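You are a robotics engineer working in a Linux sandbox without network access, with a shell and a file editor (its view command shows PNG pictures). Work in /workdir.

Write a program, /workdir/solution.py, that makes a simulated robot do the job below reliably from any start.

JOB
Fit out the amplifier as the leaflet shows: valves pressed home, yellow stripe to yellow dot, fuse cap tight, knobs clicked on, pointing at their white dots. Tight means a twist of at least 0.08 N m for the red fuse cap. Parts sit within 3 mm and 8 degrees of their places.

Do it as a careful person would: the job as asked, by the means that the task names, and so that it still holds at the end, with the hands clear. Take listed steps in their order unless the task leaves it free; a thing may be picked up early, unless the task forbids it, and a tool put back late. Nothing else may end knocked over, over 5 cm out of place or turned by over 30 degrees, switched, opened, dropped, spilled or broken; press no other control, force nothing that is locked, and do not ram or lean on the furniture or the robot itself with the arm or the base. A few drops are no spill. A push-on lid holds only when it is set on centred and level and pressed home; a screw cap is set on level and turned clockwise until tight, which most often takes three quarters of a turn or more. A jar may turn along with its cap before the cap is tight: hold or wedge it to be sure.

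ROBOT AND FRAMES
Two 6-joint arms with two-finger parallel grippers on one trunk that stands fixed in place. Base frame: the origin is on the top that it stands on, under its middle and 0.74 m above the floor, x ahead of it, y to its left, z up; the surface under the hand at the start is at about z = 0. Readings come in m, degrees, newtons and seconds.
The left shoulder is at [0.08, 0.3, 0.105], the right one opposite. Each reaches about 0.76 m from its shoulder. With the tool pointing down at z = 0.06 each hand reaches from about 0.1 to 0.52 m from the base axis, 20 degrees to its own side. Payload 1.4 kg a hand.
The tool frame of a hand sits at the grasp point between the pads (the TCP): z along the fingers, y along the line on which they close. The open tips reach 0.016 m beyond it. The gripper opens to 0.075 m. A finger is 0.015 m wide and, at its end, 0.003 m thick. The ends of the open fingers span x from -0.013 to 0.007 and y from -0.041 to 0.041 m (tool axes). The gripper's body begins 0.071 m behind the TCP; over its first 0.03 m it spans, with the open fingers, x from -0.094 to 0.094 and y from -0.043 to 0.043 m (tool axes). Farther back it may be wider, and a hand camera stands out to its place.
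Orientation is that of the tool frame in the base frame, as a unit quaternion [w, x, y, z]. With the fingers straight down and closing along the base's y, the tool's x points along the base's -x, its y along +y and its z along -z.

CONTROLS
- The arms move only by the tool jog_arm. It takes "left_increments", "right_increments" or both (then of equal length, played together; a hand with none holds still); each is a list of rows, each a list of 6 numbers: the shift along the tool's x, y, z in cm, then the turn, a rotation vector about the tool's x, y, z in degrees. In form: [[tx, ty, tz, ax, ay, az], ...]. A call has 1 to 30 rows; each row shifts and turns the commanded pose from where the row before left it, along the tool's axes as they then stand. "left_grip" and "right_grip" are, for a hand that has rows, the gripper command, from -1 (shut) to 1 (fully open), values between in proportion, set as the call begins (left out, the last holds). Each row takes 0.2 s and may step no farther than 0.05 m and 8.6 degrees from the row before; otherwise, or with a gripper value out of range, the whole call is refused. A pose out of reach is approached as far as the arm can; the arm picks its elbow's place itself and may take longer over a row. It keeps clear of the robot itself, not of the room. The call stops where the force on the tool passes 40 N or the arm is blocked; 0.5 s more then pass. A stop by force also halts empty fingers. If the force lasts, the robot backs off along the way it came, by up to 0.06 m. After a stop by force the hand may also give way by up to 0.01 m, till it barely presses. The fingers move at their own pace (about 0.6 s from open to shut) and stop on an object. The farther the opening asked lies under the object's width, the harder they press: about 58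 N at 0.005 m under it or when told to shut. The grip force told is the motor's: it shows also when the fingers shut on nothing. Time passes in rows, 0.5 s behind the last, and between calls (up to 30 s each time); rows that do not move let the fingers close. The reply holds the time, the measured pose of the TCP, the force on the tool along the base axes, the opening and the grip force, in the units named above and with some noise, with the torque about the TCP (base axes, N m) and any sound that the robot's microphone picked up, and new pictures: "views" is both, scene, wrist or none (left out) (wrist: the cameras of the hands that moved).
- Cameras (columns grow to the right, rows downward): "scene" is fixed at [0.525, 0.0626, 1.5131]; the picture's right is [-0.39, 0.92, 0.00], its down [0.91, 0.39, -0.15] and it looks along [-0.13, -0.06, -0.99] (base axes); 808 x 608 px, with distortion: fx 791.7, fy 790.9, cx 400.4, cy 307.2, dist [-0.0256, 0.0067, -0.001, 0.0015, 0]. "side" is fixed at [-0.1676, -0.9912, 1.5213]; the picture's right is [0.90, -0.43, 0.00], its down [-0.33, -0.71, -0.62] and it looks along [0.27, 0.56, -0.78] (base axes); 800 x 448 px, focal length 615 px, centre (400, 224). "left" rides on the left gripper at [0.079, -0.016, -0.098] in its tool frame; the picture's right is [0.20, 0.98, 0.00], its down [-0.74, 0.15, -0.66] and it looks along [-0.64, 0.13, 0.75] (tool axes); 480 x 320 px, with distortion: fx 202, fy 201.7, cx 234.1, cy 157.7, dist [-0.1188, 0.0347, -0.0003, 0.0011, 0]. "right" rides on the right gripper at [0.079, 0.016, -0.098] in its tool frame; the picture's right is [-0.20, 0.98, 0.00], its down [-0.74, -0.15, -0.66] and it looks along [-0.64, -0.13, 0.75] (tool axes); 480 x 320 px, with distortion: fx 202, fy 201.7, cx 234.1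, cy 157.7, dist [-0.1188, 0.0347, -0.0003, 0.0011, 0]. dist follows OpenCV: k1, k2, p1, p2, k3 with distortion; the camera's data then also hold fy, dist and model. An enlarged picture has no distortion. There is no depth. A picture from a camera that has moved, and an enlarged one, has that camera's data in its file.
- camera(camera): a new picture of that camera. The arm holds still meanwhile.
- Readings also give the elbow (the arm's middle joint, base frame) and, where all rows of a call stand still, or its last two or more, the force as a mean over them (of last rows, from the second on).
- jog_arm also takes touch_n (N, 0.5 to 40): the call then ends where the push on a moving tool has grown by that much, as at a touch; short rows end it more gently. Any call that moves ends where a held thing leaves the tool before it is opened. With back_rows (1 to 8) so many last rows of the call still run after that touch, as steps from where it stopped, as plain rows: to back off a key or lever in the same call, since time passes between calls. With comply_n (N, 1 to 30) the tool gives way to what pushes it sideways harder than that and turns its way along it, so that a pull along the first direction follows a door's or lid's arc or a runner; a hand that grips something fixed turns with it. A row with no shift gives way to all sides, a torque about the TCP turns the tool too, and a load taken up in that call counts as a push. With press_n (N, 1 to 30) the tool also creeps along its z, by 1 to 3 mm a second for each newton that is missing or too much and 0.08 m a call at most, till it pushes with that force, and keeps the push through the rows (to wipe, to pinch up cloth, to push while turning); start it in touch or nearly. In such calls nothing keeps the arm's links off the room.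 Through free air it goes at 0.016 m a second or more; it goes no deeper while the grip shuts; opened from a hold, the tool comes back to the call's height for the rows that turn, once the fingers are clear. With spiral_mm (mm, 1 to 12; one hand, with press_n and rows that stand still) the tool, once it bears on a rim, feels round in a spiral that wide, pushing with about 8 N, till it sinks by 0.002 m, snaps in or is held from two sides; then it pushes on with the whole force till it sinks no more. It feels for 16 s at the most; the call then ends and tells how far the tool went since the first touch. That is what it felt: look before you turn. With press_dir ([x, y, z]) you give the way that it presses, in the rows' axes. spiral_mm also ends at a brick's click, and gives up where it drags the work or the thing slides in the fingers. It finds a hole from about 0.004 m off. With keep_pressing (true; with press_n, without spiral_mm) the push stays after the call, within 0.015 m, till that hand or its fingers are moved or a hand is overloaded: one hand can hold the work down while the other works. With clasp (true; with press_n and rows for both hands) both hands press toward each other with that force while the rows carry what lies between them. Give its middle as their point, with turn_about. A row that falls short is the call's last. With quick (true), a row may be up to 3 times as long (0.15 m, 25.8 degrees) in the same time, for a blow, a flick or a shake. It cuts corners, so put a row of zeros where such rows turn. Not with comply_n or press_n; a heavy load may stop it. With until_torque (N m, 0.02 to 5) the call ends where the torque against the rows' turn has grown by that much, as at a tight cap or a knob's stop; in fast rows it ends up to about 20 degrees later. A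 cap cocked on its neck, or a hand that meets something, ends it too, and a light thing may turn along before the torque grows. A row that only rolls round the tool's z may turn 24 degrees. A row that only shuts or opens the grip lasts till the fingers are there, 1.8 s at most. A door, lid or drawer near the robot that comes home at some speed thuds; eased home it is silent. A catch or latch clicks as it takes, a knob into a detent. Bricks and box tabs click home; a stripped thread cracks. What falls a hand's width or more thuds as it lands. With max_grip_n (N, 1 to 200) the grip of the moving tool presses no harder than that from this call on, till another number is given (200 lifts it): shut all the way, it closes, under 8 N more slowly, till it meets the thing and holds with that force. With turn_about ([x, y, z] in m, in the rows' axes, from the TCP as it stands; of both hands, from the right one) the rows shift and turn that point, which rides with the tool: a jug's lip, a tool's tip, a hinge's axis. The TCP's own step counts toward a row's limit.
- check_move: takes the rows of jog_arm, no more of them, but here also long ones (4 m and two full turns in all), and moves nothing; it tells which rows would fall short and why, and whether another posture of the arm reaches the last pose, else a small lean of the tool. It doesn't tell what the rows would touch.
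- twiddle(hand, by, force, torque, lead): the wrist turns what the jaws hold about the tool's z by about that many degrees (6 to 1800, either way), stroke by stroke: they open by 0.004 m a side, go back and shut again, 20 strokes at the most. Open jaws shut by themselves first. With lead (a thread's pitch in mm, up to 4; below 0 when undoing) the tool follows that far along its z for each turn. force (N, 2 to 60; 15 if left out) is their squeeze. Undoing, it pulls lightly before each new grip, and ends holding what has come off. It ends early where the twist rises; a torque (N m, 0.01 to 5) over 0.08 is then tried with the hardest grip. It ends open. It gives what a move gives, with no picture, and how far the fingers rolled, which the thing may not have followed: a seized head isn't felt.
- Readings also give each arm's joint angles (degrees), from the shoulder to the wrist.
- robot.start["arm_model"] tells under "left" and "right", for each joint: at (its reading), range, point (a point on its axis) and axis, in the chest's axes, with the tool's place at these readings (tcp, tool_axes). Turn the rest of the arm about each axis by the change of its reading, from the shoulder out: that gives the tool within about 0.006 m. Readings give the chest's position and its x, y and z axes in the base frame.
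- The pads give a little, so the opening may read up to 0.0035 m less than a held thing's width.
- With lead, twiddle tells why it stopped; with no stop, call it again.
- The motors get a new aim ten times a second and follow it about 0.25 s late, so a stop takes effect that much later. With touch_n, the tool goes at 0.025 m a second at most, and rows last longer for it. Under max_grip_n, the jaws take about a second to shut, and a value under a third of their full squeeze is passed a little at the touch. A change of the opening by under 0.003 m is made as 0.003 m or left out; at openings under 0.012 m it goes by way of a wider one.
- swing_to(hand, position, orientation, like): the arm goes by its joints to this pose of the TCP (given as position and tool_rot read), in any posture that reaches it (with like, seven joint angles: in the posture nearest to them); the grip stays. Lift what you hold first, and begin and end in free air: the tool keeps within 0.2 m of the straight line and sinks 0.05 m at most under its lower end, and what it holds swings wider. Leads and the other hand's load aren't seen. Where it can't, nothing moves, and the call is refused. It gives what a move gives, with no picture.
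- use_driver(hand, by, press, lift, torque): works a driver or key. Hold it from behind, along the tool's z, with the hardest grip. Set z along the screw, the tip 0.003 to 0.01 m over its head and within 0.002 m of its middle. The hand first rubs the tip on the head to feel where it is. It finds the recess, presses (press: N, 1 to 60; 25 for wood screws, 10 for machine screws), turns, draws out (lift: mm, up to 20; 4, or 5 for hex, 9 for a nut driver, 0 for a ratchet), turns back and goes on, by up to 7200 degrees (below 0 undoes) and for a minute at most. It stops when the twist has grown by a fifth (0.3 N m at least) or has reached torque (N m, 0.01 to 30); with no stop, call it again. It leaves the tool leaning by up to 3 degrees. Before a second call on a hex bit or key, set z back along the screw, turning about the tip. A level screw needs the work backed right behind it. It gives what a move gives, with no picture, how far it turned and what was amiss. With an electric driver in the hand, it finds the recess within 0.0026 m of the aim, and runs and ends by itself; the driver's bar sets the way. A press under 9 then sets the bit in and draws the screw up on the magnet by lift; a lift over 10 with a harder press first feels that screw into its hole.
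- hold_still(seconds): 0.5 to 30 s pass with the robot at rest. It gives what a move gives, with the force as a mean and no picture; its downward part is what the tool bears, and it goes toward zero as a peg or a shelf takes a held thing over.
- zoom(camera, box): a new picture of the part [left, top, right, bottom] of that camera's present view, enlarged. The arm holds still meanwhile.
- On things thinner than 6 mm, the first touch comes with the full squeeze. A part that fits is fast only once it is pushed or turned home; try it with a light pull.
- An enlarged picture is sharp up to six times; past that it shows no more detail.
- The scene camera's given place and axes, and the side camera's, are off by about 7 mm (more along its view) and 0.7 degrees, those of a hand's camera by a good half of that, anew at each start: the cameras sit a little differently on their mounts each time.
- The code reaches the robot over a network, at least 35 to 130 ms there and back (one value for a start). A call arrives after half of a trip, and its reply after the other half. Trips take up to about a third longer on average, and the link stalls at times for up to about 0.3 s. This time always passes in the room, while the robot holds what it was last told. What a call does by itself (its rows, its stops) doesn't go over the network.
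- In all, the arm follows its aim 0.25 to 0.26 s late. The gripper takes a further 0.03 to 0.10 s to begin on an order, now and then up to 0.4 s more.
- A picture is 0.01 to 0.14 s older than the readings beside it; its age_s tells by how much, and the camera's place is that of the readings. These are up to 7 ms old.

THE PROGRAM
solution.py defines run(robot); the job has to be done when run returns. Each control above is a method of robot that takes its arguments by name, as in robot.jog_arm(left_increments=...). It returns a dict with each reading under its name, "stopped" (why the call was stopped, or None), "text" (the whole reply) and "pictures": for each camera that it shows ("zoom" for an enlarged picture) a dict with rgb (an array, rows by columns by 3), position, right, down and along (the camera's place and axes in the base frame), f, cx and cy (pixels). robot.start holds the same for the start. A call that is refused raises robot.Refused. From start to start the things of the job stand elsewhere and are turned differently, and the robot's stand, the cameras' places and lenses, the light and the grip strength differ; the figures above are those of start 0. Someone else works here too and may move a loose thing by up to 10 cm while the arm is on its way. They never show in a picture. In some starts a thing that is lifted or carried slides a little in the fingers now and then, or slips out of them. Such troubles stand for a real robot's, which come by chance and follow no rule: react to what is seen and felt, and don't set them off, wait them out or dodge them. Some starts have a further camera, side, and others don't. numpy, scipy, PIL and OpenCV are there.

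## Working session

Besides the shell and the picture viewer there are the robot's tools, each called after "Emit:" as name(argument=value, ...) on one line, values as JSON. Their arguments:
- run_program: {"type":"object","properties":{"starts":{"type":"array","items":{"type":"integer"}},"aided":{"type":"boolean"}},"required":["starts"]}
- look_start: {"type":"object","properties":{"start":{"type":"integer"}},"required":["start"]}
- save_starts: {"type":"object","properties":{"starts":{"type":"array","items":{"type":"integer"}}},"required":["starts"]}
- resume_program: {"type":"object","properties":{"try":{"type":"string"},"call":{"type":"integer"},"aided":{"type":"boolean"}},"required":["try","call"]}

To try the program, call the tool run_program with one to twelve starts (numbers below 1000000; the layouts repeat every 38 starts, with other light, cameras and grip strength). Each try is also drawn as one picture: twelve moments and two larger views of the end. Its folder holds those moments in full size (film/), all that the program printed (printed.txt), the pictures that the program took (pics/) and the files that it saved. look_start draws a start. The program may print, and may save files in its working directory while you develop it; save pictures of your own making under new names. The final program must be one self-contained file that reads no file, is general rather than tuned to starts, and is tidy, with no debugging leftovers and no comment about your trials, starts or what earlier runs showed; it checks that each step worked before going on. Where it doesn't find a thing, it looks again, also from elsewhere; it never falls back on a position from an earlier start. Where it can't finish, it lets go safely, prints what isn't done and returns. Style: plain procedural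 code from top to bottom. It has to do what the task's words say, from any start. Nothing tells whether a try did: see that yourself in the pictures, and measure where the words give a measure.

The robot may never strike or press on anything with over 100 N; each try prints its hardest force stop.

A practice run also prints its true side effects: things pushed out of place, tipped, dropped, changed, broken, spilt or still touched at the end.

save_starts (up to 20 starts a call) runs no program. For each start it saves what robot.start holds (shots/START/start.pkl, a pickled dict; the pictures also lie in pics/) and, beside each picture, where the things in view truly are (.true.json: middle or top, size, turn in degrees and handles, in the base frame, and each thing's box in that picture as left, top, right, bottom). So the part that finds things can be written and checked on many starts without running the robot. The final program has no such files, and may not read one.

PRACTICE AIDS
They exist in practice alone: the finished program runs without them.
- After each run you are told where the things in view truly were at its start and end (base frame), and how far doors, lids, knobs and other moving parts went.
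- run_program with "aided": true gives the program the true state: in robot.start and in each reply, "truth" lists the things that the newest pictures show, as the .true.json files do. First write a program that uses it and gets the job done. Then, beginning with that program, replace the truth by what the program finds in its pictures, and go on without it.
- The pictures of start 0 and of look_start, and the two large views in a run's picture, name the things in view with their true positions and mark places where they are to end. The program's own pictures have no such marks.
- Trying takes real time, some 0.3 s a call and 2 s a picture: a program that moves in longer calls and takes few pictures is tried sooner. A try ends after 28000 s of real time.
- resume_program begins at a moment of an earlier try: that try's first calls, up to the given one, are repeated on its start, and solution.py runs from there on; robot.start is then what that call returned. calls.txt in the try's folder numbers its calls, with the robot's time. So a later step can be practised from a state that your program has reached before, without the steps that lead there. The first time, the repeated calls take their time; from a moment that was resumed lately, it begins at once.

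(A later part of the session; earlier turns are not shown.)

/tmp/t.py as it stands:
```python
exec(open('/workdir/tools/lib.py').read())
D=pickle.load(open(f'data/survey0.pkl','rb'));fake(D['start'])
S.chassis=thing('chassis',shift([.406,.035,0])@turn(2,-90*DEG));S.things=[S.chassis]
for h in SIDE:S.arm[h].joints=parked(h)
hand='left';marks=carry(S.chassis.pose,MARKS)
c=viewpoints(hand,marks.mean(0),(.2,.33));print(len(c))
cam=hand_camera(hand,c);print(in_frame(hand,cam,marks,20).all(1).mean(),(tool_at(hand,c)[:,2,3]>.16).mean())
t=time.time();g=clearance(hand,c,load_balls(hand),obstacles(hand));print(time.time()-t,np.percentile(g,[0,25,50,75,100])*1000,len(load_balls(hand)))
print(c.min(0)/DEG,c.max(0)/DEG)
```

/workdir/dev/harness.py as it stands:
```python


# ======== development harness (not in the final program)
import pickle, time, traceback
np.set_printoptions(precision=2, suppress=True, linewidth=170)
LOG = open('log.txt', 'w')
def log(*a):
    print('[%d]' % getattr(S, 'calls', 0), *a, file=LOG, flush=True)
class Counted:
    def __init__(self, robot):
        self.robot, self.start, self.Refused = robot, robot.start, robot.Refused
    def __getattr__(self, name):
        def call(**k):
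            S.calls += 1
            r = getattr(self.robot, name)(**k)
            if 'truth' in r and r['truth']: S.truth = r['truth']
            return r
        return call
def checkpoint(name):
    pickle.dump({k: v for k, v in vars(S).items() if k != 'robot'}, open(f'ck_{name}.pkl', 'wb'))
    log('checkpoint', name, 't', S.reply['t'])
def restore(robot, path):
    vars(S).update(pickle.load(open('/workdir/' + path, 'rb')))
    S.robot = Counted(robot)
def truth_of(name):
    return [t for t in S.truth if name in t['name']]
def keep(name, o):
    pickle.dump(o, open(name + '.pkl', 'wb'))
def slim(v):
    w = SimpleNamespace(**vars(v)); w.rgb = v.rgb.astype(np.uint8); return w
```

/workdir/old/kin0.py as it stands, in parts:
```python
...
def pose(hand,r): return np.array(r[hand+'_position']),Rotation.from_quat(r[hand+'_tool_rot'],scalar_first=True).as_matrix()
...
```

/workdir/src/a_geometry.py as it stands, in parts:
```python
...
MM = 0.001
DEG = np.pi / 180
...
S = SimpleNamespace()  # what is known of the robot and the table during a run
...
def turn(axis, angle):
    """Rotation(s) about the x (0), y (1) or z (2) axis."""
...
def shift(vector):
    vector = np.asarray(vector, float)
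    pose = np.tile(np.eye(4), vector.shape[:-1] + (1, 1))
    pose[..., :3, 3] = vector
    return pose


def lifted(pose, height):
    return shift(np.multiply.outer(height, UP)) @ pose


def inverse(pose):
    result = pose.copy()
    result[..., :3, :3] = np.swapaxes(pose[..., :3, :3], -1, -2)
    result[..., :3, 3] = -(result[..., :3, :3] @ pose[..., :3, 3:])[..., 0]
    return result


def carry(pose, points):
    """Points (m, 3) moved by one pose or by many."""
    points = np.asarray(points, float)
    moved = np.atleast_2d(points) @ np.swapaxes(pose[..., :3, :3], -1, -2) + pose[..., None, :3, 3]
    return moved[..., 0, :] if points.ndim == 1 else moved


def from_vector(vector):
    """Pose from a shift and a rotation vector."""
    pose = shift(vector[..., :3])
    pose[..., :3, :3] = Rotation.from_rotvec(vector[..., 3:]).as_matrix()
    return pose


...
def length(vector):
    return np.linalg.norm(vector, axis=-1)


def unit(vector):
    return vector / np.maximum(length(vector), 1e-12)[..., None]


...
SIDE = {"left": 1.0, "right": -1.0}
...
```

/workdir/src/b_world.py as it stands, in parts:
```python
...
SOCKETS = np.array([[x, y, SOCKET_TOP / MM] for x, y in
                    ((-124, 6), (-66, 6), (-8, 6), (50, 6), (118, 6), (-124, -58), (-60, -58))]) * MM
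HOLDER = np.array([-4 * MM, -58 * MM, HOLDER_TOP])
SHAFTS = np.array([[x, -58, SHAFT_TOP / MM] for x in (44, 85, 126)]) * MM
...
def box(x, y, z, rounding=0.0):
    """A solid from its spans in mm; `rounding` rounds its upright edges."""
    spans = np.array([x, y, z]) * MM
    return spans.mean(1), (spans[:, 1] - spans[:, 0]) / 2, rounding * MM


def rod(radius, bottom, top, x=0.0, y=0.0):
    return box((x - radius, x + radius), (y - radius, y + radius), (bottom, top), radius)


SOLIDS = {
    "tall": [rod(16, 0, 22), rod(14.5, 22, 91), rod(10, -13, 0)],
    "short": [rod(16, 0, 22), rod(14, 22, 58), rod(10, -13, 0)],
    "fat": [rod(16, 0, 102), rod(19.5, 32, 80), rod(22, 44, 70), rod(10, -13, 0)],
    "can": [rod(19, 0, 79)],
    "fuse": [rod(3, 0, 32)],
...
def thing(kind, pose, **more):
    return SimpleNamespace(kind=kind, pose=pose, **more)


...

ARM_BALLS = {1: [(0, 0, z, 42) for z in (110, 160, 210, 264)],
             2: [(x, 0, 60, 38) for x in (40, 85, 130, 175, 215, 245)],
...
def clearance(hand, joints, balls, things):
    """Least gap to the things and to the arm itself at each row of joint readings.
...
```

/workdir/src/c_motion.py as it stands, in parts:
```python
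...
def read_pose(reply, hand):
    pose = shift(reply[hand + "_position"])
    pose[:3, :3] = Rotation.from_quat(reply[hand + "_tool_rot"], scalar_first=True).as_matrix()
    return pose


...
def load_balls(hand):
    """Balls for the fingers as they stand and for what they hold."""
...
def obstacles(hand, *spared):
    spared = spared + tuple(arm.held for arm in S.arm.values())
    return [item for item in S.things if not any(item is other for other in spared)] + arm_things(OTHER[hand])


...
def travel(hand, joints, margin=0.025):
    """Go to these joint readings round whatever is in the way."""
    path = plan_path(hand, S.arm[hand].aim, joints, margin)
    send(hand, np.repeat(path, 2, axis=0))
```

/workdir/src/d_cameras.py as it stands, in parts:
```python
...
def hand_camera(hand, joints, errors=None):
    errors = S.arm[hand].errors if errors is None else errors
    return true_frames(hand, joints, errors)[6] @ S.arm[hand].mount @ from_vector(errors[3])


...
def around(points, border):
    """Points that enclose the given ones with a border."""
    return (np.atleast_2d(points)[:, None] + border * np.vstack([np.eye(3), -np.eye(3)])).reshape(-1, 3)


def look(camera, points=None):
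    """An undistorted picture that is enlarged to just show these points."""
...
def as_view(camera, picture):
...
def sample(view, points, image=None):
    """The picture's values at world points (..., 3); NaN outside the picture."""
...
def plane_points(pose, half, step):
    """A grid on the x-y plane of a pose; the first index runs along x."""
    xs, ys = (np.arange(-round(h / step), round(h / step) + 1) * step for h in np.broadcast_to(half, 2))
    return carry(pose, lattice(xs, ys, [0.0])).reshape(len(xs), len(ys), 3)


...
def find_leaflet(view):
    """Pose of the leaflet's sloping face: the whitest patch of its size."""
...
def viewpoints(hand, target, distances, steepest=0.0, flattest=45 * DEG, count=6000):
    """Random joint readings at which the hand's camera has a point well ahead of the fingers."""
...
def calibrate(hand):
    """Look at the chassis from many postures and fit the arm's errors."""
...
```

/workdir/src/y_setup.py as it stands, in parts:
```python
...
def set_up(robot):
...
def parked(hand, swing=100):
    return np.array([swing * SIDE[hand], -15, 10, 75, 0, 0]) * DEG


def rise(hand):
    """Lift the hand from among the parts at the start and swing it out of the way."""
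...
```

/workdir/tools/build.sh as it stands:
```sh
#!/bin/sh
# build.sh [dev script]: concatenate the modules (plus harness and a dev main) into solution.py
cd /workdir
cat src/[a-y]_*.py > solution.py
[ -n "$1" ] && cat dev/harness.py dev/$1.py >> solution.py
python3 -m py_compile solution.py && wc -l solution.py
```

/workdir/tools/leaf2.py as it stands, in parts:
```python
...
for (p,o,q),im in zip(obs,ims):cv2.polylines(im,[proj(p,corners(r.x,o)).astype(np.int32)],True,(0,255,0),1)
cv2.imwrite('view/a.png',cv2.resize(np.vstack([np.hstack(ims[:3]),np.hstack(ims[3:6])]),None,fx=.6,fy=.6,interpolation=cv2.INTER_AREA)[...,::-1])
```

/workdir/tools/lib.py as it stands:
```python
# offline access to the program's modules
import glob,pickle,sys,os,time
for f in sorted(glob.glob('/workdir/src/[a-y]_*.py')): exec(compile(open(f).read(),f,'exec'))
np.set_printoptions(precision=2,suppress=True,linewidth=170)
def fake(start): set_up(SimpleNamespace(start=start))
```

Emit:
run_program(starts=[0,3], aided=true)

```text
start 0: the program crashed; ended at 17 s after 5 calls; force stops 0; side effects: none; picture: runs/012_start0/film.png
truly, at the start (base frame, m): amplifier chassis middle [0.406, 0.035, 0.052], turned -90.0 degrees; screening can middle [0.338, -0.37, 0.04], turned -59.0 degrees; screening can middle [0.409, -0.247, 0.04], turned -169.0 degrees; cartridge fuse middle [0.335, -0.277, 0.02], turned -96.0 degrees; tall valve middle [0.28, 0.439, 0.015], turned -173.0 degrees; tall valve middle [0.36, 0.269, 0.057], turned -90.0 degrees; tall valve middle [0.513, 0.287, 0.015], turned -21.0 degrees; tall valve middle [0.449, 0.411, 0.015], turned -91.0 degrees; fat valve middle [0.612, 0.208, 0.023], turned 152.0 degrees; short valve middle [0.165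, 0.198, 0.016], turned -12.0 degrees; short valve middle [0.341, -0.217, 0.041], turned -96.0 degrees; red fuse cap middle [0.238, -0.312, 0.013], turned -86.0 degrees; cream knob middle [0.251, -0.034, 0.009], turned -177.0 degrees; cream knob middle [0.206, -0.143, 0.009], turned -41.0 degrees; cream knob middle [0.202, -0.194, 0.009], turned 161.0 degrees; large valve block middle [0.36, 0.302, 0.009], turned -90.0 degrees
truly, at the end (base frame, m): amplifier chassis middle [0.406, 0.035, 0.052], turned -90.0 degrees; screening can middle [0.338, -0.37, 0.04], turned -59.0 degrees; screening can middle [0.409, -0.247, 0.04], turned -169.0 degrees; tall valve middle [0.28, 0.439, 0.015], turned -173.0 degrees; tall valve middle [0.36, 0.269, 0.057], turned -90.0 degrees; tall valve middle [0.513, 0.287, 0.015], turned -21.0 degrees; tall valve middle [0.449, 0.411, 0.015], turned -91.0 degrees; fat valve middle [0.612, 0.208, 0.023], turned 152.0 degrees; short valve middle [0.165, 0.198, 0.016], turned -12.0 degrees; short valve middle [0.341, -0.217, 0.041], turned -96.0 degrees; red fuse cap middle [0.238, -0.312, 0.013], turned -86.0 degrees; cream knob middle [0.251, -0.034, 0.009], turned -177.0 degrees; cream knob middle [0.206, -0.143, 0.009], turned -41.0 degrees; cream knob middle [0.202, -0.194, 0.009], turned 161.0 degrees; brass thumb nut middle [0.212, 0.72, 0.008], turned -90.0 degrees; white f key middle [0.39, 0.516, 0.011], turned -90.0 degrees
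Traceback (most recent call last):
  File "solution.py", line 823, in run
    t=time.process_time();m=calibrate(h);log(h,len(m),m.round(1),time.process_time()-t);log(S.arm[h].errors*np.array([[1/DEG]*6,[1/DEG]*6,np.repeat([1000,1/DEG],3),np.repeat([1000,1/DEG],3)]))
                            ~~~~~~~~~^^^
  File "solution.py", line 737, in calibrate
    chosen = [choices[hand_camera(hand, choices)[:, 2, 3].argmax()]]
                      ~~~~~~~~~~~~~~~~~~~~~~~~~~~~~~~~~~~~~~~~~~^^
ValueError: attempt to get argmax of an empty sequence

start 3: the program crashed; ended at 16 s after 5 calls; force stops 0; side effects: none; picture: runs/012_start3/film.png
truly, at the start (base frame, m): amplifier chassis middle [0.29, 0.023, 0.052], turned 6.0 degrees; screening can middle [0.351, -0.24, 0.04], turned -87.0 degrees; screening can middle [0.175, -0.302, 0.04], turned 28.0 degrees; cartridge fuse middle [0.421, -0.327, 0.02], turned -99.0 degrees; tall valve middle [0.212, 0.362, 0.015], turned -125.0 degrees; tall valve middle [0.347, 0.204, 0.057], turned -92.0 degrees; tall valve middle [0.349, 0.367, 0.015], turned -73.0 degrees; tall valve middle [0.493, 0.374, 0.015], turned -76.0 degrees; fat valve middle [0.588, 0.23, 0.023], turned -3.0 degrees; short valve middle [0.278, 0.207, 0.041], turned -92.0 degrees; short valve middle [0.393, -0.159, 0.016], turned -180.0 degrees; red fuse cap middle [0.357, -0.323, 0.013], turned -102.0 degrees; cream knob middle [0.294, -0.247, 0.009], turned -74.0 degrees; cream knob middle [0.168, -0.187, 0.009], turned 169.0 degrees; cream knob middle [0.229, -0.236, 0.009], turned -81.0 degrees; small valve block middle [0.426, -0.295, 0.009], turned -99.0 degrees
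truly, at the end (base frame, m): amplifier chassis middle [0.29, 0.023, 0.052], turned 6.0 degrees; screening can middle [0.351, -0.24, 0.04], turned -87.0 degrees; screening can middle [0.175, -0.302, 0.04], turned 28.0 degrees; cartridge fuse middle [0.421, -0.327, 0.02], turned -99.0 degrees; tall valve middle [0.212, 0.362, 0.015], turned -125.0 degrees; tall valve middle [0.347, 0.204, 0.057], turned -92.0 degrees; tall valve middle [0.349, 0.367, 0.015], turned -73.0 degrees; tall valve middle [0.493, 0.374, 0.015], turned -76.0 degrees; fat valve middle [0.588, 0.23, 0.023], turned -3.0 degrees; short valve middle [0.278, 0.207, 0.041], turned -92.0 degrees; short valve middle [0.393, -0.159, 0.016], turned -180.0 degrees; red fuse cap middle [0.357, -0.323, 0.013], turned -102.0 degrees; cream knob middle [0.294, -0.247, 0.009], turned -74.0 degrees; cream knob middle [0.168, -0.187, 0.009], turned 169.0 degrees; cream knob middle [0.229, -0.236, 0.009], turned -81.0 degrees; brass thumb nut middle [0.212, 0.67, 0.008], turned -90.0 degrees
Traceback (most recent call last):
  File "solution.py", line 823, in run
    t=time.process_time();m=calibrate(h);log(h,len(m),m.round(1),time.process_time()-t);log(S.arm[h].errors*np.array([[1/DEG]*6,[1/DEG]*6,np.repeat([1000,1/DEG],3),np.repeat([1000,1/DEG],3)]))
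                            ~~~~~~~~~^^^
  File "solution.py", line 737, in calibrate
    chosen = [choices[hand_camera(hand, choices)[:, 2, 3].argmax()]]
                      ~~~~~~~~~~~~~~~~~~~~~~~~~~~~~~~~~~~~~~~~~~^^
ValueError: attempt to get argmax of an empty sequence
```

```bash
cd /workdir && cat runs/012_start*/log.txt
```

```text
[4] scene [ 3.79 -7.27  6.43  0.08 -0.21  0.16]
[4] scene [-2.09 -2.49  1.51  0.17  0.31 -0.04]
```

```bash
cd /workdir && sed -i 's/for z in (110, 160, 210, 264)/for z in (150, 205, 264)/' src/b_world.py && python3 /tmp/t.py && cat > tools/mock.py <<'EOF'
# kinematic stand-in for the robot: follows rows exactly, returns a stored picture
class Mock:
    class Refused(Exception): pass
    def __init__(self,start):
        self.start=start;self.T={h:read_pose(start,h) for h in SIDE};self.w={h:.075 for h in SIDE};self.t=0;self.n=0
    def reply(self):
        r={'stopped':None,'t':self.t,'text':''};self.n+=1
        for h,T in self.T.items():
            r.update({h+'_position':T[:3,3].tolist(),h+'_tool_rot':Rotation.from_matrix(T[:3,:3]).as_quat(scalar_first=True).tolist(),h+'_grip_width':self.w[h],h+'_force':[0,0,0],h+'_torque':[0,0,0],h+'_grasp_force':0})
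        return r
    def jog_arm(self,**k):
        for h in SIDE:
            rows=k.get(h+'_increments',[]);assert len(rows)<=30
            for r in rows:
                r=np.array(r);assert length(r[:3])<=5 and length(r[3:])<=8.6,r
                self.T[h]=self.T[h]@from_vector(r*np.repeat([.01,DEG],3));self.t+=.2
            if h+'_grip' in k:self.w[h]=(k[h+'_grip']+1)*.0375
        self.t+=.6;return self.reply()
    def swing_to(self,**k):return self.reply()
    def zoom(self,camera,box):
        assert 0<=box[0]<box[2]<=808 and 0<=box[1]<box[3]<=608,box
        P=S.scene_pose if camera=='scene' else self.T[camera]@S.arm[camera].mount
        return {'pictures':{'zoom':dict(rgb=np.random.randint(0,255,(320,480,3),np.uint8),f=300,cx=240,cy=160,position=P[:3,3],right=P[:3,0],down=P[:3,1],along=P[:3,2])}}
EOF
cat > /tmp/t2.py <<'EOF'
exec(open('/workdir/tools/lib.py').read());exec(open('/workdir/tools/mock.py').read())
for i in (0,1,3,7,11):
    D=pickle.load(open(f'data/survey{i}.pkl','rb'));set_up(Mock(D['start']));S.views=26
    T=[t for t in D['start']['truth'] if 'chassis' in t['name']][0]
    for h in SIDE: rise(h)
    S.chassis=thing('chassis',shift([*T['centre'][:2],0])@turn(2,T['yaw']*DEG))
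    S.things=[S.chassis,thing('leaflet',find_leaflet(as_view('scene',D['scene'][0]['pictures']['zoom'])))]
    locate_camera=lambda v,c,d:(v.pose,np.eye(6)*1e-8)
    for h in SIDE:
        t=time.time();m=calibrate(h);travel(h,parked(h));print(i,h,len(m),round(S.robot.t),S.robot.n,round(time.time()-t,1))
EOF
python3 /tmp/t2.py
```

```text
654
0.4036697247706422 0.5321100917431193
0.04598045349121094 [-14.37  44.07  50.    50.    50.  ] 96
[ -89.73  -33.75  -28.11  -15.67  -69.96 -111.97] [ 11.64  40.    64.11  81.99  69.17 111.84]
0 left 26 69 31 0.9
0 right 26 129 60 0.9
1 left 26 68 31 0.9
1 right 26 125 60 0.9
3 left 26 66 30 1.0
3 right 26 123 59 0.9
7 left 26 68 31 1.0
7 right 26 121 59 0.9
11 left 26 72 31 0.9
11 right 26 130 59 0.9
```

```bash
cd /workdir && tools/build.sh cal
```

```text
825 solution.py
```

Emit:
run_program(starts=[0,3], aided=true)

```text
start 0: the program ran to its end; ended at 155 s after 114 calls; force stops 0; side effects: none; picture: runs/013_start0/film.png
truly, at the start (base frame, m): amplifier chassis middle [0.406, 0.035, 0.052], turned -90.0 degrees; screening can middle [0.338, -0.37, 0.04], turned -59.0 degrees; screening can middle [0.409, -0.247, 0.04], turned -169.0 degrees; cartridge fuse middle [0.335, -0.277, 0.02], turned -96.0 degrees; tall valve middle [0.28, 0.439, 0.015], turned -173.0 degrees; tall valve middle [0.36, 0.269, 0.057], turned -90.0 degrees; tall valve middle [0.513, 0.287, 0.015], turned -21.0 degrees; tall valve middle [0.449, 0.411, 0.015], turned -91.0 degrees; fat valve middle [0.612, 0.208, 0.023], turned 152.0 degrees; short valve middle [0.165, 0.198, 0.016], turned -12.0 degrees; short valve middle [0.341, -0.217, 0.041], turned -96.0 degrees; red fuse cap middle [0.238, -0.312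, 0.013], turned -86.0 degrees; cream knob middle [0.251, -0.034, 0.009], turned -177.0 degrees; cream knob middle [0.206, -0.143, 0.009], turned -41.0 degrees; cream knob middle [0.202, -0.194, 0.009], turned 161.0 degrees; large valve block middle [0.36, 0.302, 0.009], turned -90.0 degrees
truly, at the end (base frame, m): amplifier chassis middle [0.406, 0.035, 0.052], turned -90.0 degrees; screening can middle [0.338, -0.37, 0.04], turned -59.0 degrees; screening can middle [0.409, -0.247, 0.04], turned -169.0 degrees; tall valve middle [0.28, 0.439, 0.015], turned -173.0 degrees; tall valve middle [0.406, 0.222, 0.015], turned 87.0 degrees; tall valve middle [0.513, 0.287, 0.015], turned -21.0 degrees; tall valve middle [0.449, 0.411, 0.015], turned -91.0 degrees; fat valve middle [0.612, 0.208, 0.023], turned 152.0 degrees; short valve middle [0.165, 0.198, 0.016], turned -12.0 degrees; short valve middle [0.341, -0.217, 0.041], turned -96.0 degrees; red fuse cap middle [0.238, -0.312, 0.013], turned -86.0 degrees; cream knob middle [0.251, -0.034, 0.009], turned -177.0 degrees; cream knob middle [0.206, -0.143, 0.009], turned -41.0 degrees; cream knob middle [0.202, -0.194, 0.009], turned 161.0 degrees; brass thumb nut middle [0.212, 0.72, 0.008], turned -90.0 degrees; white f key middle [0.39, 0.516, 0.011], turned -90.0 degrees

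start 3: the program ran to its end; ended at 152 s after 112 calls; force stops 0; side effects: none; picture: runs/013_start3/film.png
truly, at the start (base frame, m): amplifier chassis middle [0.29, 0.023, 0.052], turned 6.0 degrees; screening can middle [0.351, -0.24, 0.04], turned -87.0 degrees; screening can middle [0.175, -0.302, 0.04], turned 28.0 degrees; cartridge fuse middle [0.421, -0.327, 0.02], turned -99.0 degrees; tall valve middle [0.212, 0.362, 0.015], turned -125.0 degrees; tall valve middle [0.347, 0.204, 0.057], turned -92.0 degrees; tall valve middle [0.349, 0.367, 0.015], turned -73.0 degrees; tall valve middle [0.493, 0.374, 0.015], turned -76.0 degrees; fat valve middle [0.588, 0.23, 0.023], turned -3.0 degrees; short valve middle [0.278, 0.207, 0.041], turned -92.0 degrees; short valve middle [0.393, -0.159, 0.016], turned -180.0 degrees; red fuse cap middle [0.357, -0.323, 0.013], turned -102.0 degrees; cream knob middle [0.294, -0.247, 0.009], turned -74.0 degrees; cream knob middle [0.168, -0.187, 0.009], turned 169.0 degrees; cream knob middle [0.229, -0.236, 0.009], turned -81.0 degrees; small valve block middle [0.426, -0.295, 0.009], turned -99.0 degrees
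truly, at the end (base frame, m): amplifier chassis middle [0.29, 0.023, 0.052], turned 6.0 degrees; screening can middle [0.351, -0.24, 0.04], turned -87.0 degrees; screening can middle [0.175, -0.302, 0.04], turned 28.0 degrees; cartridge fuse middle [0.421, -0.327, 0.02], turned -99.0 degrees; tall valve middle [0.212, 0.362, 0.015], turned -125.0 degrees; tall valve middle [0.347, 0.204, 0.057], turned -92.0 degrees; tall valve middle [0.349, 0.367, 0.015], turned -73.0 degrees; tall valve middle [0.493, 0.374, 0.015], turned -76.0 degrees; fat valve middle [0.588, 0.23, 0.023], turned -3.0 degrees; short valve middle [0.278, 0.207, 0.041], turned -92.0 degrees; short valve middle [0.393, -0.159, 0.016], turned -180.0 degrees; red fuse cap middle [0.357, -0.323, 0.013], turned -102.0 degrees; cream knob middle [0.294, -0.247, 0.009], turned -74.0 degrees; cream knob middle [0.168, -0.187, 0.009], turned 169.0 degrees; cream knob middle [0.229, -0.236, 0.009], turned -81.0 degrees; brass thumb nut middle [0.212, 0.67, 0.008], turned -90.0 degrees
```

```bash
cd /workdir && cat runs/013_start*/log.txt
```

```text
[4] scene [ 3.79 -7.27  6.43  0.08 -0.21  0.16]
[58] left 26 [0.9 2.5 1.6 1.1 1.2 1.9 1.4 2.6 2.4 2.4 2.2 1.8 3.2 1.3 2.1 1.1 0.4 2.2 2.6 2.6 2.9 1.8 2.  0.9 1.6 1.3] 7.334851642000001
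[58] [[  0.25   0.27   0.14  -0.18  -1.1    2.93]
 [ -0.     0.04   0.07   0.32   0.48   0.5 ]
 [  0.67  -1.1  -12.26   0.28  -1.17   0.03]
 [ -1.74  -0.47   0.75   0.33  -0.37  -0.21]]
[112] right 26 [1.6 1.6 1.8 2.6 2.7 1.4 0.8 1.4 2.1 2.4 1.6 1.5 1.2 2.7 1.4 3.8 2.5 2.2 1.5 1.9 2.8 2.5 2.6 3.  2.1 2.9] 7.635461141
[112] [[ -0.79   0.22  -0.34  -4.53   1.47   0.78]
 [ -0.     0.05   0.07   0.11   0.7    0.5 ]
 [-20.65   1.8  -10.77   0.09  -0.95  -0.09]
 [  3.09   0.22  -2.41  -0.33  -0.1   -0.13]]
[114] checkpoint cal t 155.1
[4] scene [-2.09 -2.48  1.51  0.17  0.31 -0.04]
[57] left 26 [0.6 1.7 1.5 2.3 2.5 1.7 0.7 1.2 1.  2.6 3.9 0.7 1.7 1.9 3.2 1.1 2.6 2.3 2.  2.1 0.5 1.  1.2 1.4 2.5 1.9] 7.546867869999999
[57] [[ -0.82   0.46   0.17   1.27   1.42   1.14]
 [  0.     0.04   0.06   0.36   0.91   0.5 ]
 [  8.95  -2.33 -12.23   0.06  -1.33  -0.09]
 [  1.    -1.06  -1.22   0.27  -0.04  -0.02]]
[111] right 26 [0.6 1.  3.2 1.2 2.1 2.3 1.7 2.2 1.6 3.  2.3 1.6 1.7 1.3 2.4 1.6 1.6 1.6 2.2 0.9 1.  1.4 1.3 1.7 1.6 1.3] 7.672387424000002
[111] [[ -0.56   0.16   0.37   0.87   0.57  -0.  ]
 [ -0.     0.04   0.07   0.38   0.93   0.5 ]
 [  4.65   0.41 -11.8   -0.12  -1.02  -0.06]
 [  0.65  -2.41   2.86   0.32  -0.13  -0.13]]
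[112] checkpoint cal t 152.0
```

View /workdir/runs/013_start0/film.png

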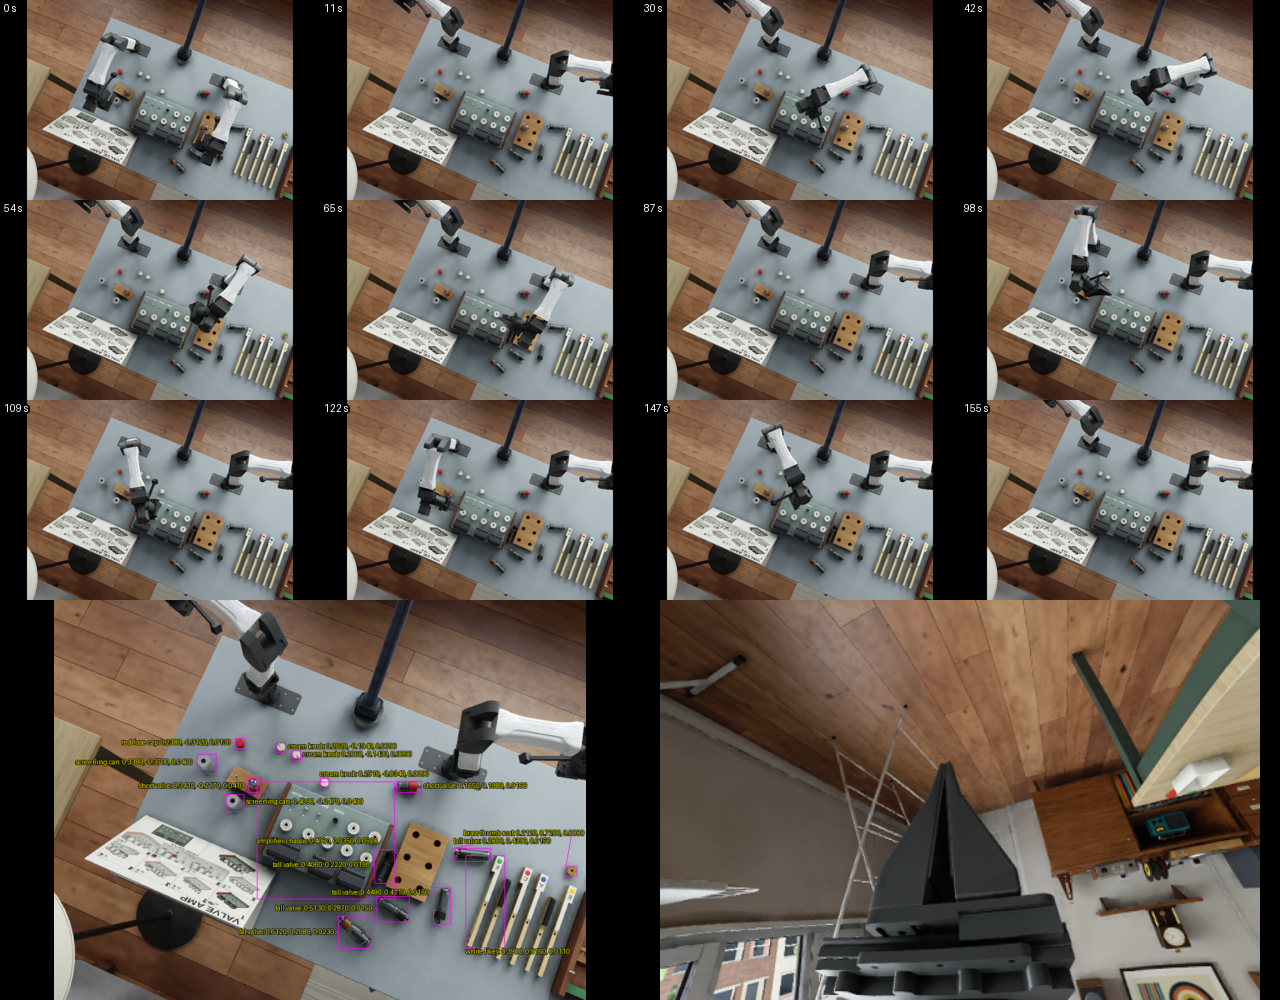

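```bash
cd /workdir && ls runs/013_start0 runs/013_start0/film; ls runs/013_start0/pics | head -5; head -c 900 runs/013_start0/calls.txt
```

```text
runs/013_start0:
calls.txt
ck_cal.pkl
film
film.png
log.txt
pics
printed.txt
solution.py

runs/013_start0/film:
00_0s.png
01_11s.png
02_30s.png
03_42s.png
04_54s.png
05_65s.png
06_87s.png
07_98s.png
08_109s.png
09_122s.png
10_147s.png
11_155s.png
000_left.json
000_left.png
000_right.json
000_right.png
000_scene.json
1 5.4 s jog_arm
2 10.8 s jog_arm
3 10.8 s zoom
4 11.2 s zoom
5 16.8 s jog_arm
6 23.5 s jog_arm
7 25.4 s jog_arm
8 25.5 s zoom
9 27.4 s jog_arm
10 27.4 s zoom
11 29.5 s jog_arm
12 29.6 s zoom
13 31.5 s jog_arm
14 31.5 s zoom
15 33.4 s jog_arm
16 33.4 s zoom
17 35.5 s jog_arm
18 35.5 s zoom
19 37.4 s jog_arm
20 37.4 s zoom
21 39.1 s jog_arm
22 39.2 s zoom
23 42.0 s jog_arm
24 42.0 s zoom
25 44.7 s jog_arm
26 44.8 s zoom
27 47.0 s jog_arm
28 47.1 s zoom
29 49.1 s jog_arm
30 49.2 s zoom
31 51.6 s jog_arm
32 51.7 s zoom
33 53.5 s jog_arm
34 53.6 s zoom
35 55.2 s jog_arm
36 55.2 s zoom
37 57.7 s jog_arm
38 57.7 s zoom
39 59.3 s jog_arm
40 59.4 s zoom
41 61.8 s jog_arm
42 61.9 s zoom
43 63.5 s jog_arm
44 63.5 s zoom
45 65.4 s jog_arm
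46 65.4 s zoom
47 67.1 s jog_arm
48 67.1 s zoom
49 69.0 s jog_arm
50 69.0 s zoom
51 71.0 s jog_arm
52 71.1 s zoom
53 73.5 s jog_arm
54 73.6 s zoom
55 75.6 s jog_ar
```

```bash
cd /workdir
cat > dev/close.py <<'EOF'
def run(robot):
    restore(robot,'runs/013_start3/ck_cal.pkl')
    SOLIDS['slab']=[box((-1000,1000),(-1000,1000),(0,45))]
    SOLIDS['post']=[rod(25,0,110)]
    S.things+=[thing('slab',np.eye(4))]+[thing('post',shift([x,y,0])) for x,y in((.351,-.24),(.175,-.302),(.347,.204),(.278,.207))]
    C=S.chassis.pose;out=[]
    jobs=[('left','tall',[.347,.204,.062],.055),('left','short',[.278,.207,.045],.04),('left','fat',[.588,.23,.02],.065),('left','lying',[.349,.367,.015],.06),
          ('right','holder',carry(C,HOLDER-[0,0,.01]),.03),('right','shaft',carry(C,SHAFTS[0]-[0,0,.01]),.03),('right','socket',carry(C,SOCKETS[6]-[0,0,.007]),.03),('right','chassis',carry(C,[0,0,.04]),.17),
          ('right','can',[.351,-.24,.04],.048),('right','cap',[.357,-.323,.013],.022),('right','knob',[.229,-.236,.009],.02),('right','fuse',[.421,-.327,.02],.025)]
    for h,name,p,r in jobs:
        if name=='holder':travel('left',parked('left'))
        c=viewpoints(h,p,(.13,.22) if r<.1 else (.3,.4),(0 if name in('fat','lying') else 45)*DEG,80*DEG,20000)
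        c=c[clearance(h,c,load_balls(h),obstacles(h))>.028]
        d=unit(hand_camera(h,c)[:,:3,3]-p);ch=[d[:,2].argmin()]
        while len(ch)<4:ch.append(length(d[:,None]-d[ch]).min(1).argmax())
        for k in ch:
            try:travel(h,c[k])
            except Setback as e:log(e);continue
            out.append((name,slim(look(h,around(p,r)))))
    keep('views',out)
EOF
cat > tools/dry.py <<'EOF'
# dry run of a dev script on the kinematic mock:  dry.py script checkpoint layout
import sys
exec(open('/workdir/tools/lib.py').read());exec(open('/workdir/tools/mock.py').read())
os.makedirs('/tmp/dry',exist_ok=True);os.chdir('/tmp/dry')
exec(open('/workdir/dev/harness.py').read());exec(compile(open(f'/workdir/dev/{sys.argv[1]}.py').read(),sys.argv[1],'exec'))
ck=pickle.load(open('/workdir/'+sys.argv[2],'rb'));m=Mock(ck['reply']);t0=time.time()
run(m);print('robot time',round(m.t),'calls',m.n,'cpu',round(time.time()-t0));print(open('log.txt').read()[-1500:])
EOF
python3 tools/dry.py close runs/013_start3/ck_cal.pkl && tools/build.sh close
```

```text
robot time 200 calls 51 cpu 8

832 solution.py
```

Emit:
resume_program(try="runs/013_start3", call=112, aided=true)

```text
start 3: the program ran to its end; ended at 386 s after 100 calls; force stops 0; side effects: none; picture: runs/014_start3/film.png
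truly, at the start (base frame, m): amplifier chassis middle [0.29, 0.023, 0.052], turned 6.0 degrees; screening can middle [0.351, -0.24, 0.04], turned -87.0 degrees; screening can middle [0.175, -0.302, 0.04], turned 28.0 degrees; cartridge fuse middle [0.421, -0.327, 0.02], turned -99.0 degrees; tall valve middle [0.212, 0.362, 0.015], turned -125.0 degrees; tall valve middle [0.347, 0.204, 0.057], turned -92.0 degrees; tall valve middle [0.349, 0.367, 0.015], turned -73.0 degrees; tall valve middle [0.493, 0.374, 0.015], turned -76.0 degrees; fat valve middle [0.588, 0.23, 0.023], turned -3.0 degrees; short valve middle [0.278, 0.207, 0.041], turned -92.0 degrees; short valve middle [0.393, -0.159, 0.016], turned -180.0 degrees; red fuse cap middle [0.357, -0.323, 0.013], turned -102.0 degrees; cream knob middle [0.294, -0.247, 0.009], turned -74.0 degrees; cream knob middle [0.168, -0.187, 0.009], turned 169.0 degrees; cream knob middle [0.229, -0.236, 0.009], turned -81.0 degrees; small valve block middle [0.426, -0.295, 0.009], turned -99.0 degrees
truly, at the end (base frame, m): amplifier chassis middle [0.29, 0.023, 0.052], turned 6.0 degrees; screening can middle [0.351, -0.24, 0.04], turned -87.0 degrees; screening can middle [0.175, -0.302, 0.04], turned 28.0 degrees; cartridge fuse middle [0.421, -0.327, 0.02], turned -99.0 degrees; tall valve middle [0.212, 0.362, 0.015], turned -125.0 degrees; tall valve middle [0.347, 0.204, 0.057], turned -92.0 degrees; tall valve middle [0.349, 0.367, 0.015], turned -73.0 degrees; tall valve middle [0.493, 0.374, 0.015], turned -76.0 degrees; fat valve middle [0.588, 0.23, 0.023], turned -3.0 degrees; short valve middle [0.278, 0.207, 0.041], turned -92.0 degrees; short valve middle [0.393, -0.159, 0.016], turned -180.0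 degrees; red fuse cap middle [0.357, -0.323, 0.013], turned -102.0 degrees; cream knob middle [0.294, -0.247, 0.009], turned -74.0 degrees; cream knob middle [0.168, -0.187, 0.009], turned 169.0 degrees; cream knob middle [0.229, -0.236, 0.009], turned -81.0 degrees; small valve block middle [0.426, -0.295, 0.009], turned -99.0 degrees
```

```bash
cd /workdir && cp runs/014_start3/views.pkl data/close3.pkl && cat > /tmp/v.py <<'EOF'
exec(open('/workdir/tools/lib.py').read())
V=pickle.load(open('data/close3.pkl','rb'));print(len(V))
C=shift([.29,.023,0])@turn(2,6*DEG)
ctr={'tall':[.347,.204],'short':[.278,.207],'holder':carry(C,HOLDER)[:2],'shaft':carry(C,SHAFTS[0])[:2],'socket':carry(C,SOCKETS[6])[:2],'can':[.351,-.24],'cap':[.357,-.323],'knob':[.229,-.236],'fuse':[.421,-.327]}
rng={'holder':(25,85),'shaft':(25,85),'socket':(15,75),'knob':(-25,35),'cap':(-25,35),'fuse':(-20,40)}
rows=[]
for n,(lo,hi) in rng.items():
    row=[]
    for name,v in V:
        if name!=n:continue
        c=np.r_[ctr[n],0];a=np.arctan2(*(v.pose[:2,3]-c[:2])[::-1])
        P=shift(c+[0,0,(lo+hi)/2000])@turn(2,a+np.pi/2)@turn(0,np.pi/2)
        v.rgb=v.rgb.astype(np.float32);im=np.nan_to_num(sample(v,plane_points(P,(.02,.03),MM/6))).transpose(1,0,2)[::-1].astype(np.uint8).copy()
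        for z in range(lo+5,hi,5):cv2.line(im,(0,(hi-z)*6),(12,(hi-z)*6),(255,255,0),1);cv2.putText(im,str(z),(14,(hi-z)*6+4),0,.35,(255,255,0))
        d=v.pose[:3,3]-c-[0,0,(lo+hi)/2000];cv2.putText(im,'%d'%(np.arcsin(unit(d)[2])/DEG),(200,15),0,.5,(255,0,255))
        row.append(im)
    rows.append(np.hstack(row))
cv2.imwrite('view/a.png',np.vstack([np.hstack(rows[k:k+2]) for k in (0,2,4)])[...,::-1])
EOF
python3 /tmp/v.py
```

```text
48
```

View /workdir/view/a.png

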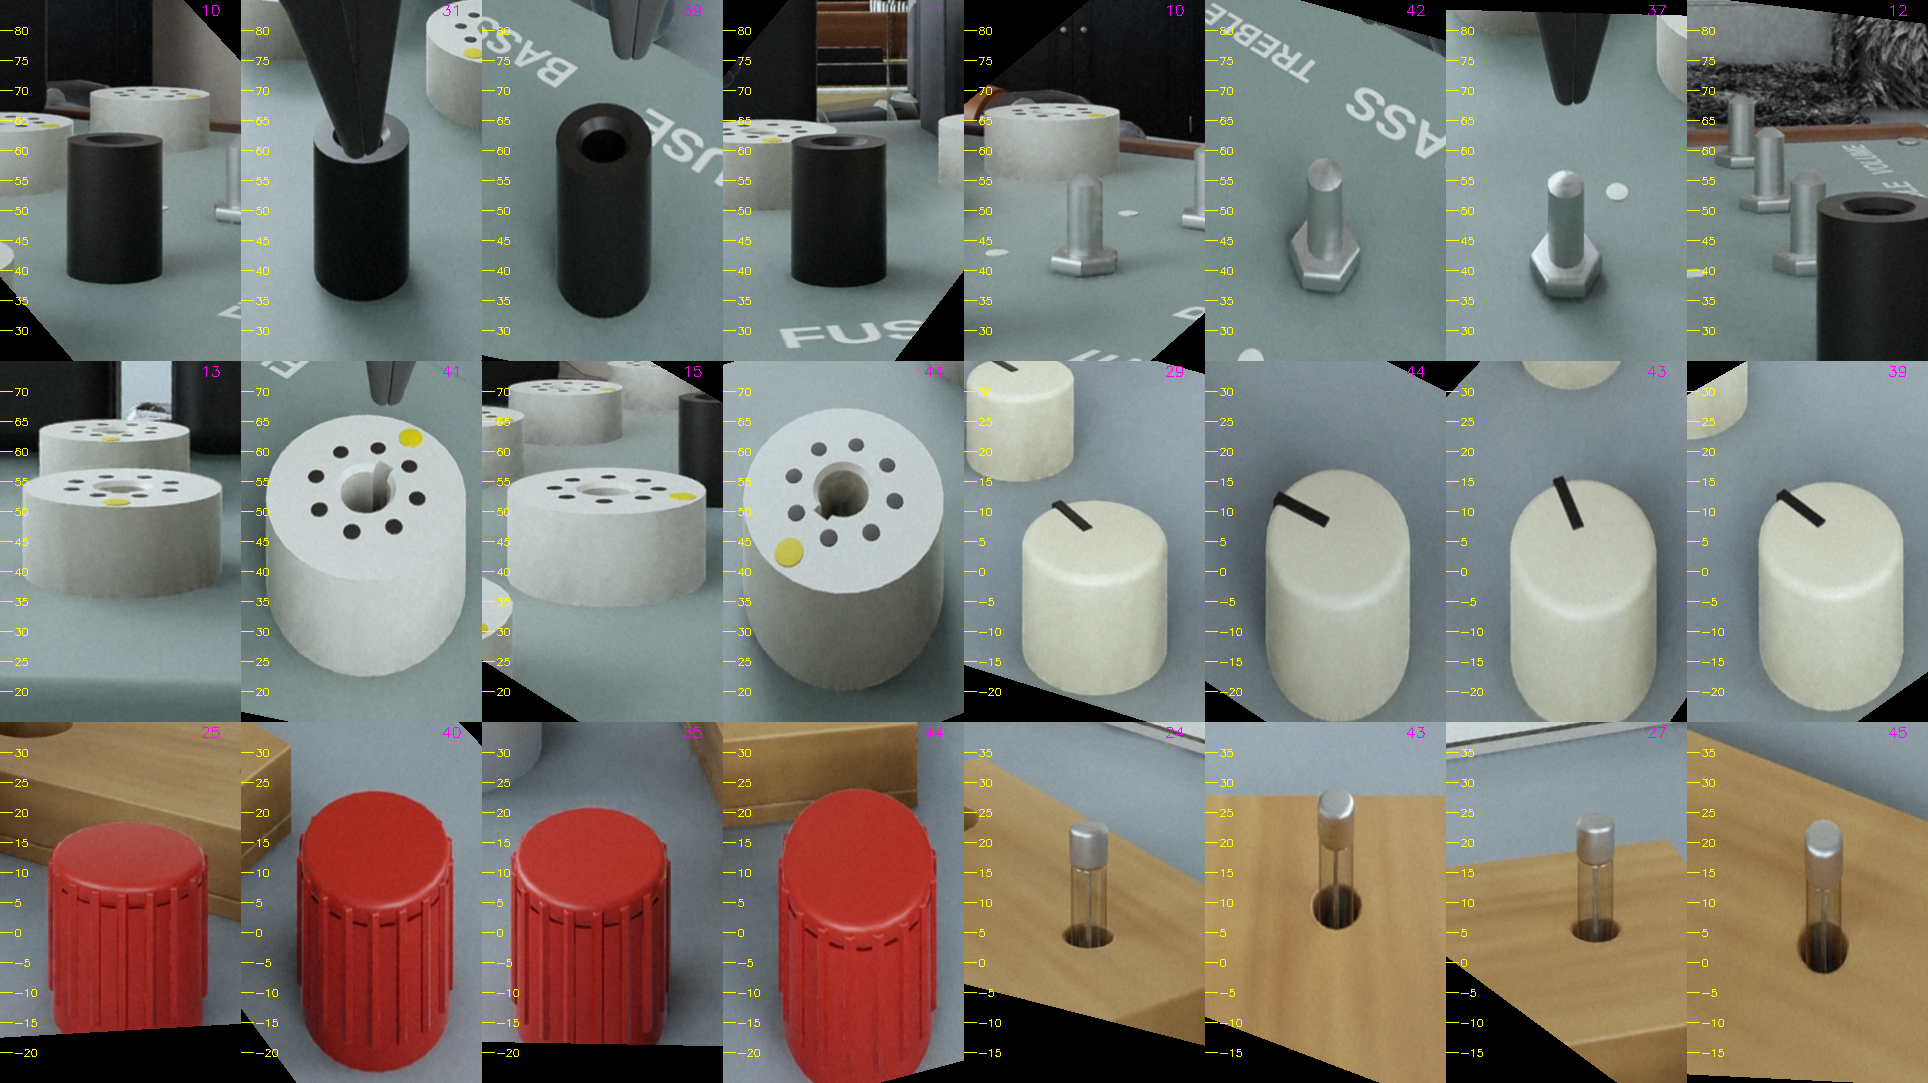

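```bash
cd /workdir && sed -i 's/^PLATE, SOCKET_TOP, HOLDER_TOP, SHAFT_TOP = .*/PLATE, SOCKET_TOP, HOLDER_TOP, SHAFT_TOP = 52 * MM, 66 * MM, 74 * MM, 68 * MM/' src/b_world.py
cat > /tmp/v.py <<'EOF'
exec(open('/workdir/tools/lib.py').read())
V=pickle.load(open('data/close3.pkl','rb'))
for n,v in V:v.pose=lifted(v.pose,.012);v.rgb=v.rgb.astype(np.float32)
ctr={'tall':[.347,.204,.018],'short':[.278,.207,.018],'can':[.351,-.24,0]}
K=4;rows=[]
def elev(v,P,lo,hi):
    c=inverse(P)@v.pose;a=np.arctan2(c[1,3],c[0,3])
    Q=P@shift([0,0,(lo+hi)/2000])@turn(2,a+np.pi/2)@turn(0,np.pi/2)
    im=np.nan_to_num(sample(v,plane_points(Q,(.03,(hi-lo)/2000),MM/K))).transpose(1,0,2)[::-1].astype(np.uint8).copy()
    for z in range(lo+5,hi,5):cv2.line(im,(0,(hi-z)*K),(10,(hi-z)*K),(255,255,0),1);cv2.putText(im,str(z),(12,(hi-z)*K+4),0,.35,(255,255,0))
    cv2.putText(im,'%d'%(np.arcsin(unit(c[:3,3]-[0,0,.04])[2])/DEG),(200,15),0,.5,(255,0,255));return im
row=[]
for n in ctr:
    row+=[elev(v,shift(ctr[n]),-20,110) for name,v in V if name==n][:3 if n!='short' else 2]
r2=[cv2.resize(v.rgb.astype(np.uint8),(482,320)) for name,v in V if name=='fat']
r3=[cv2.resize(v.rgb.astype(np.uint8),(482,320)) for name,v in V if name=='chassis']
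cv2.imwrite('view/a.png',np.vstack([np.hstack(row),np.hstack(r2),np.hstack(r3)])[...,::-1])
EOF
python3 /tmp/v.py
```

```text
(no output)
```

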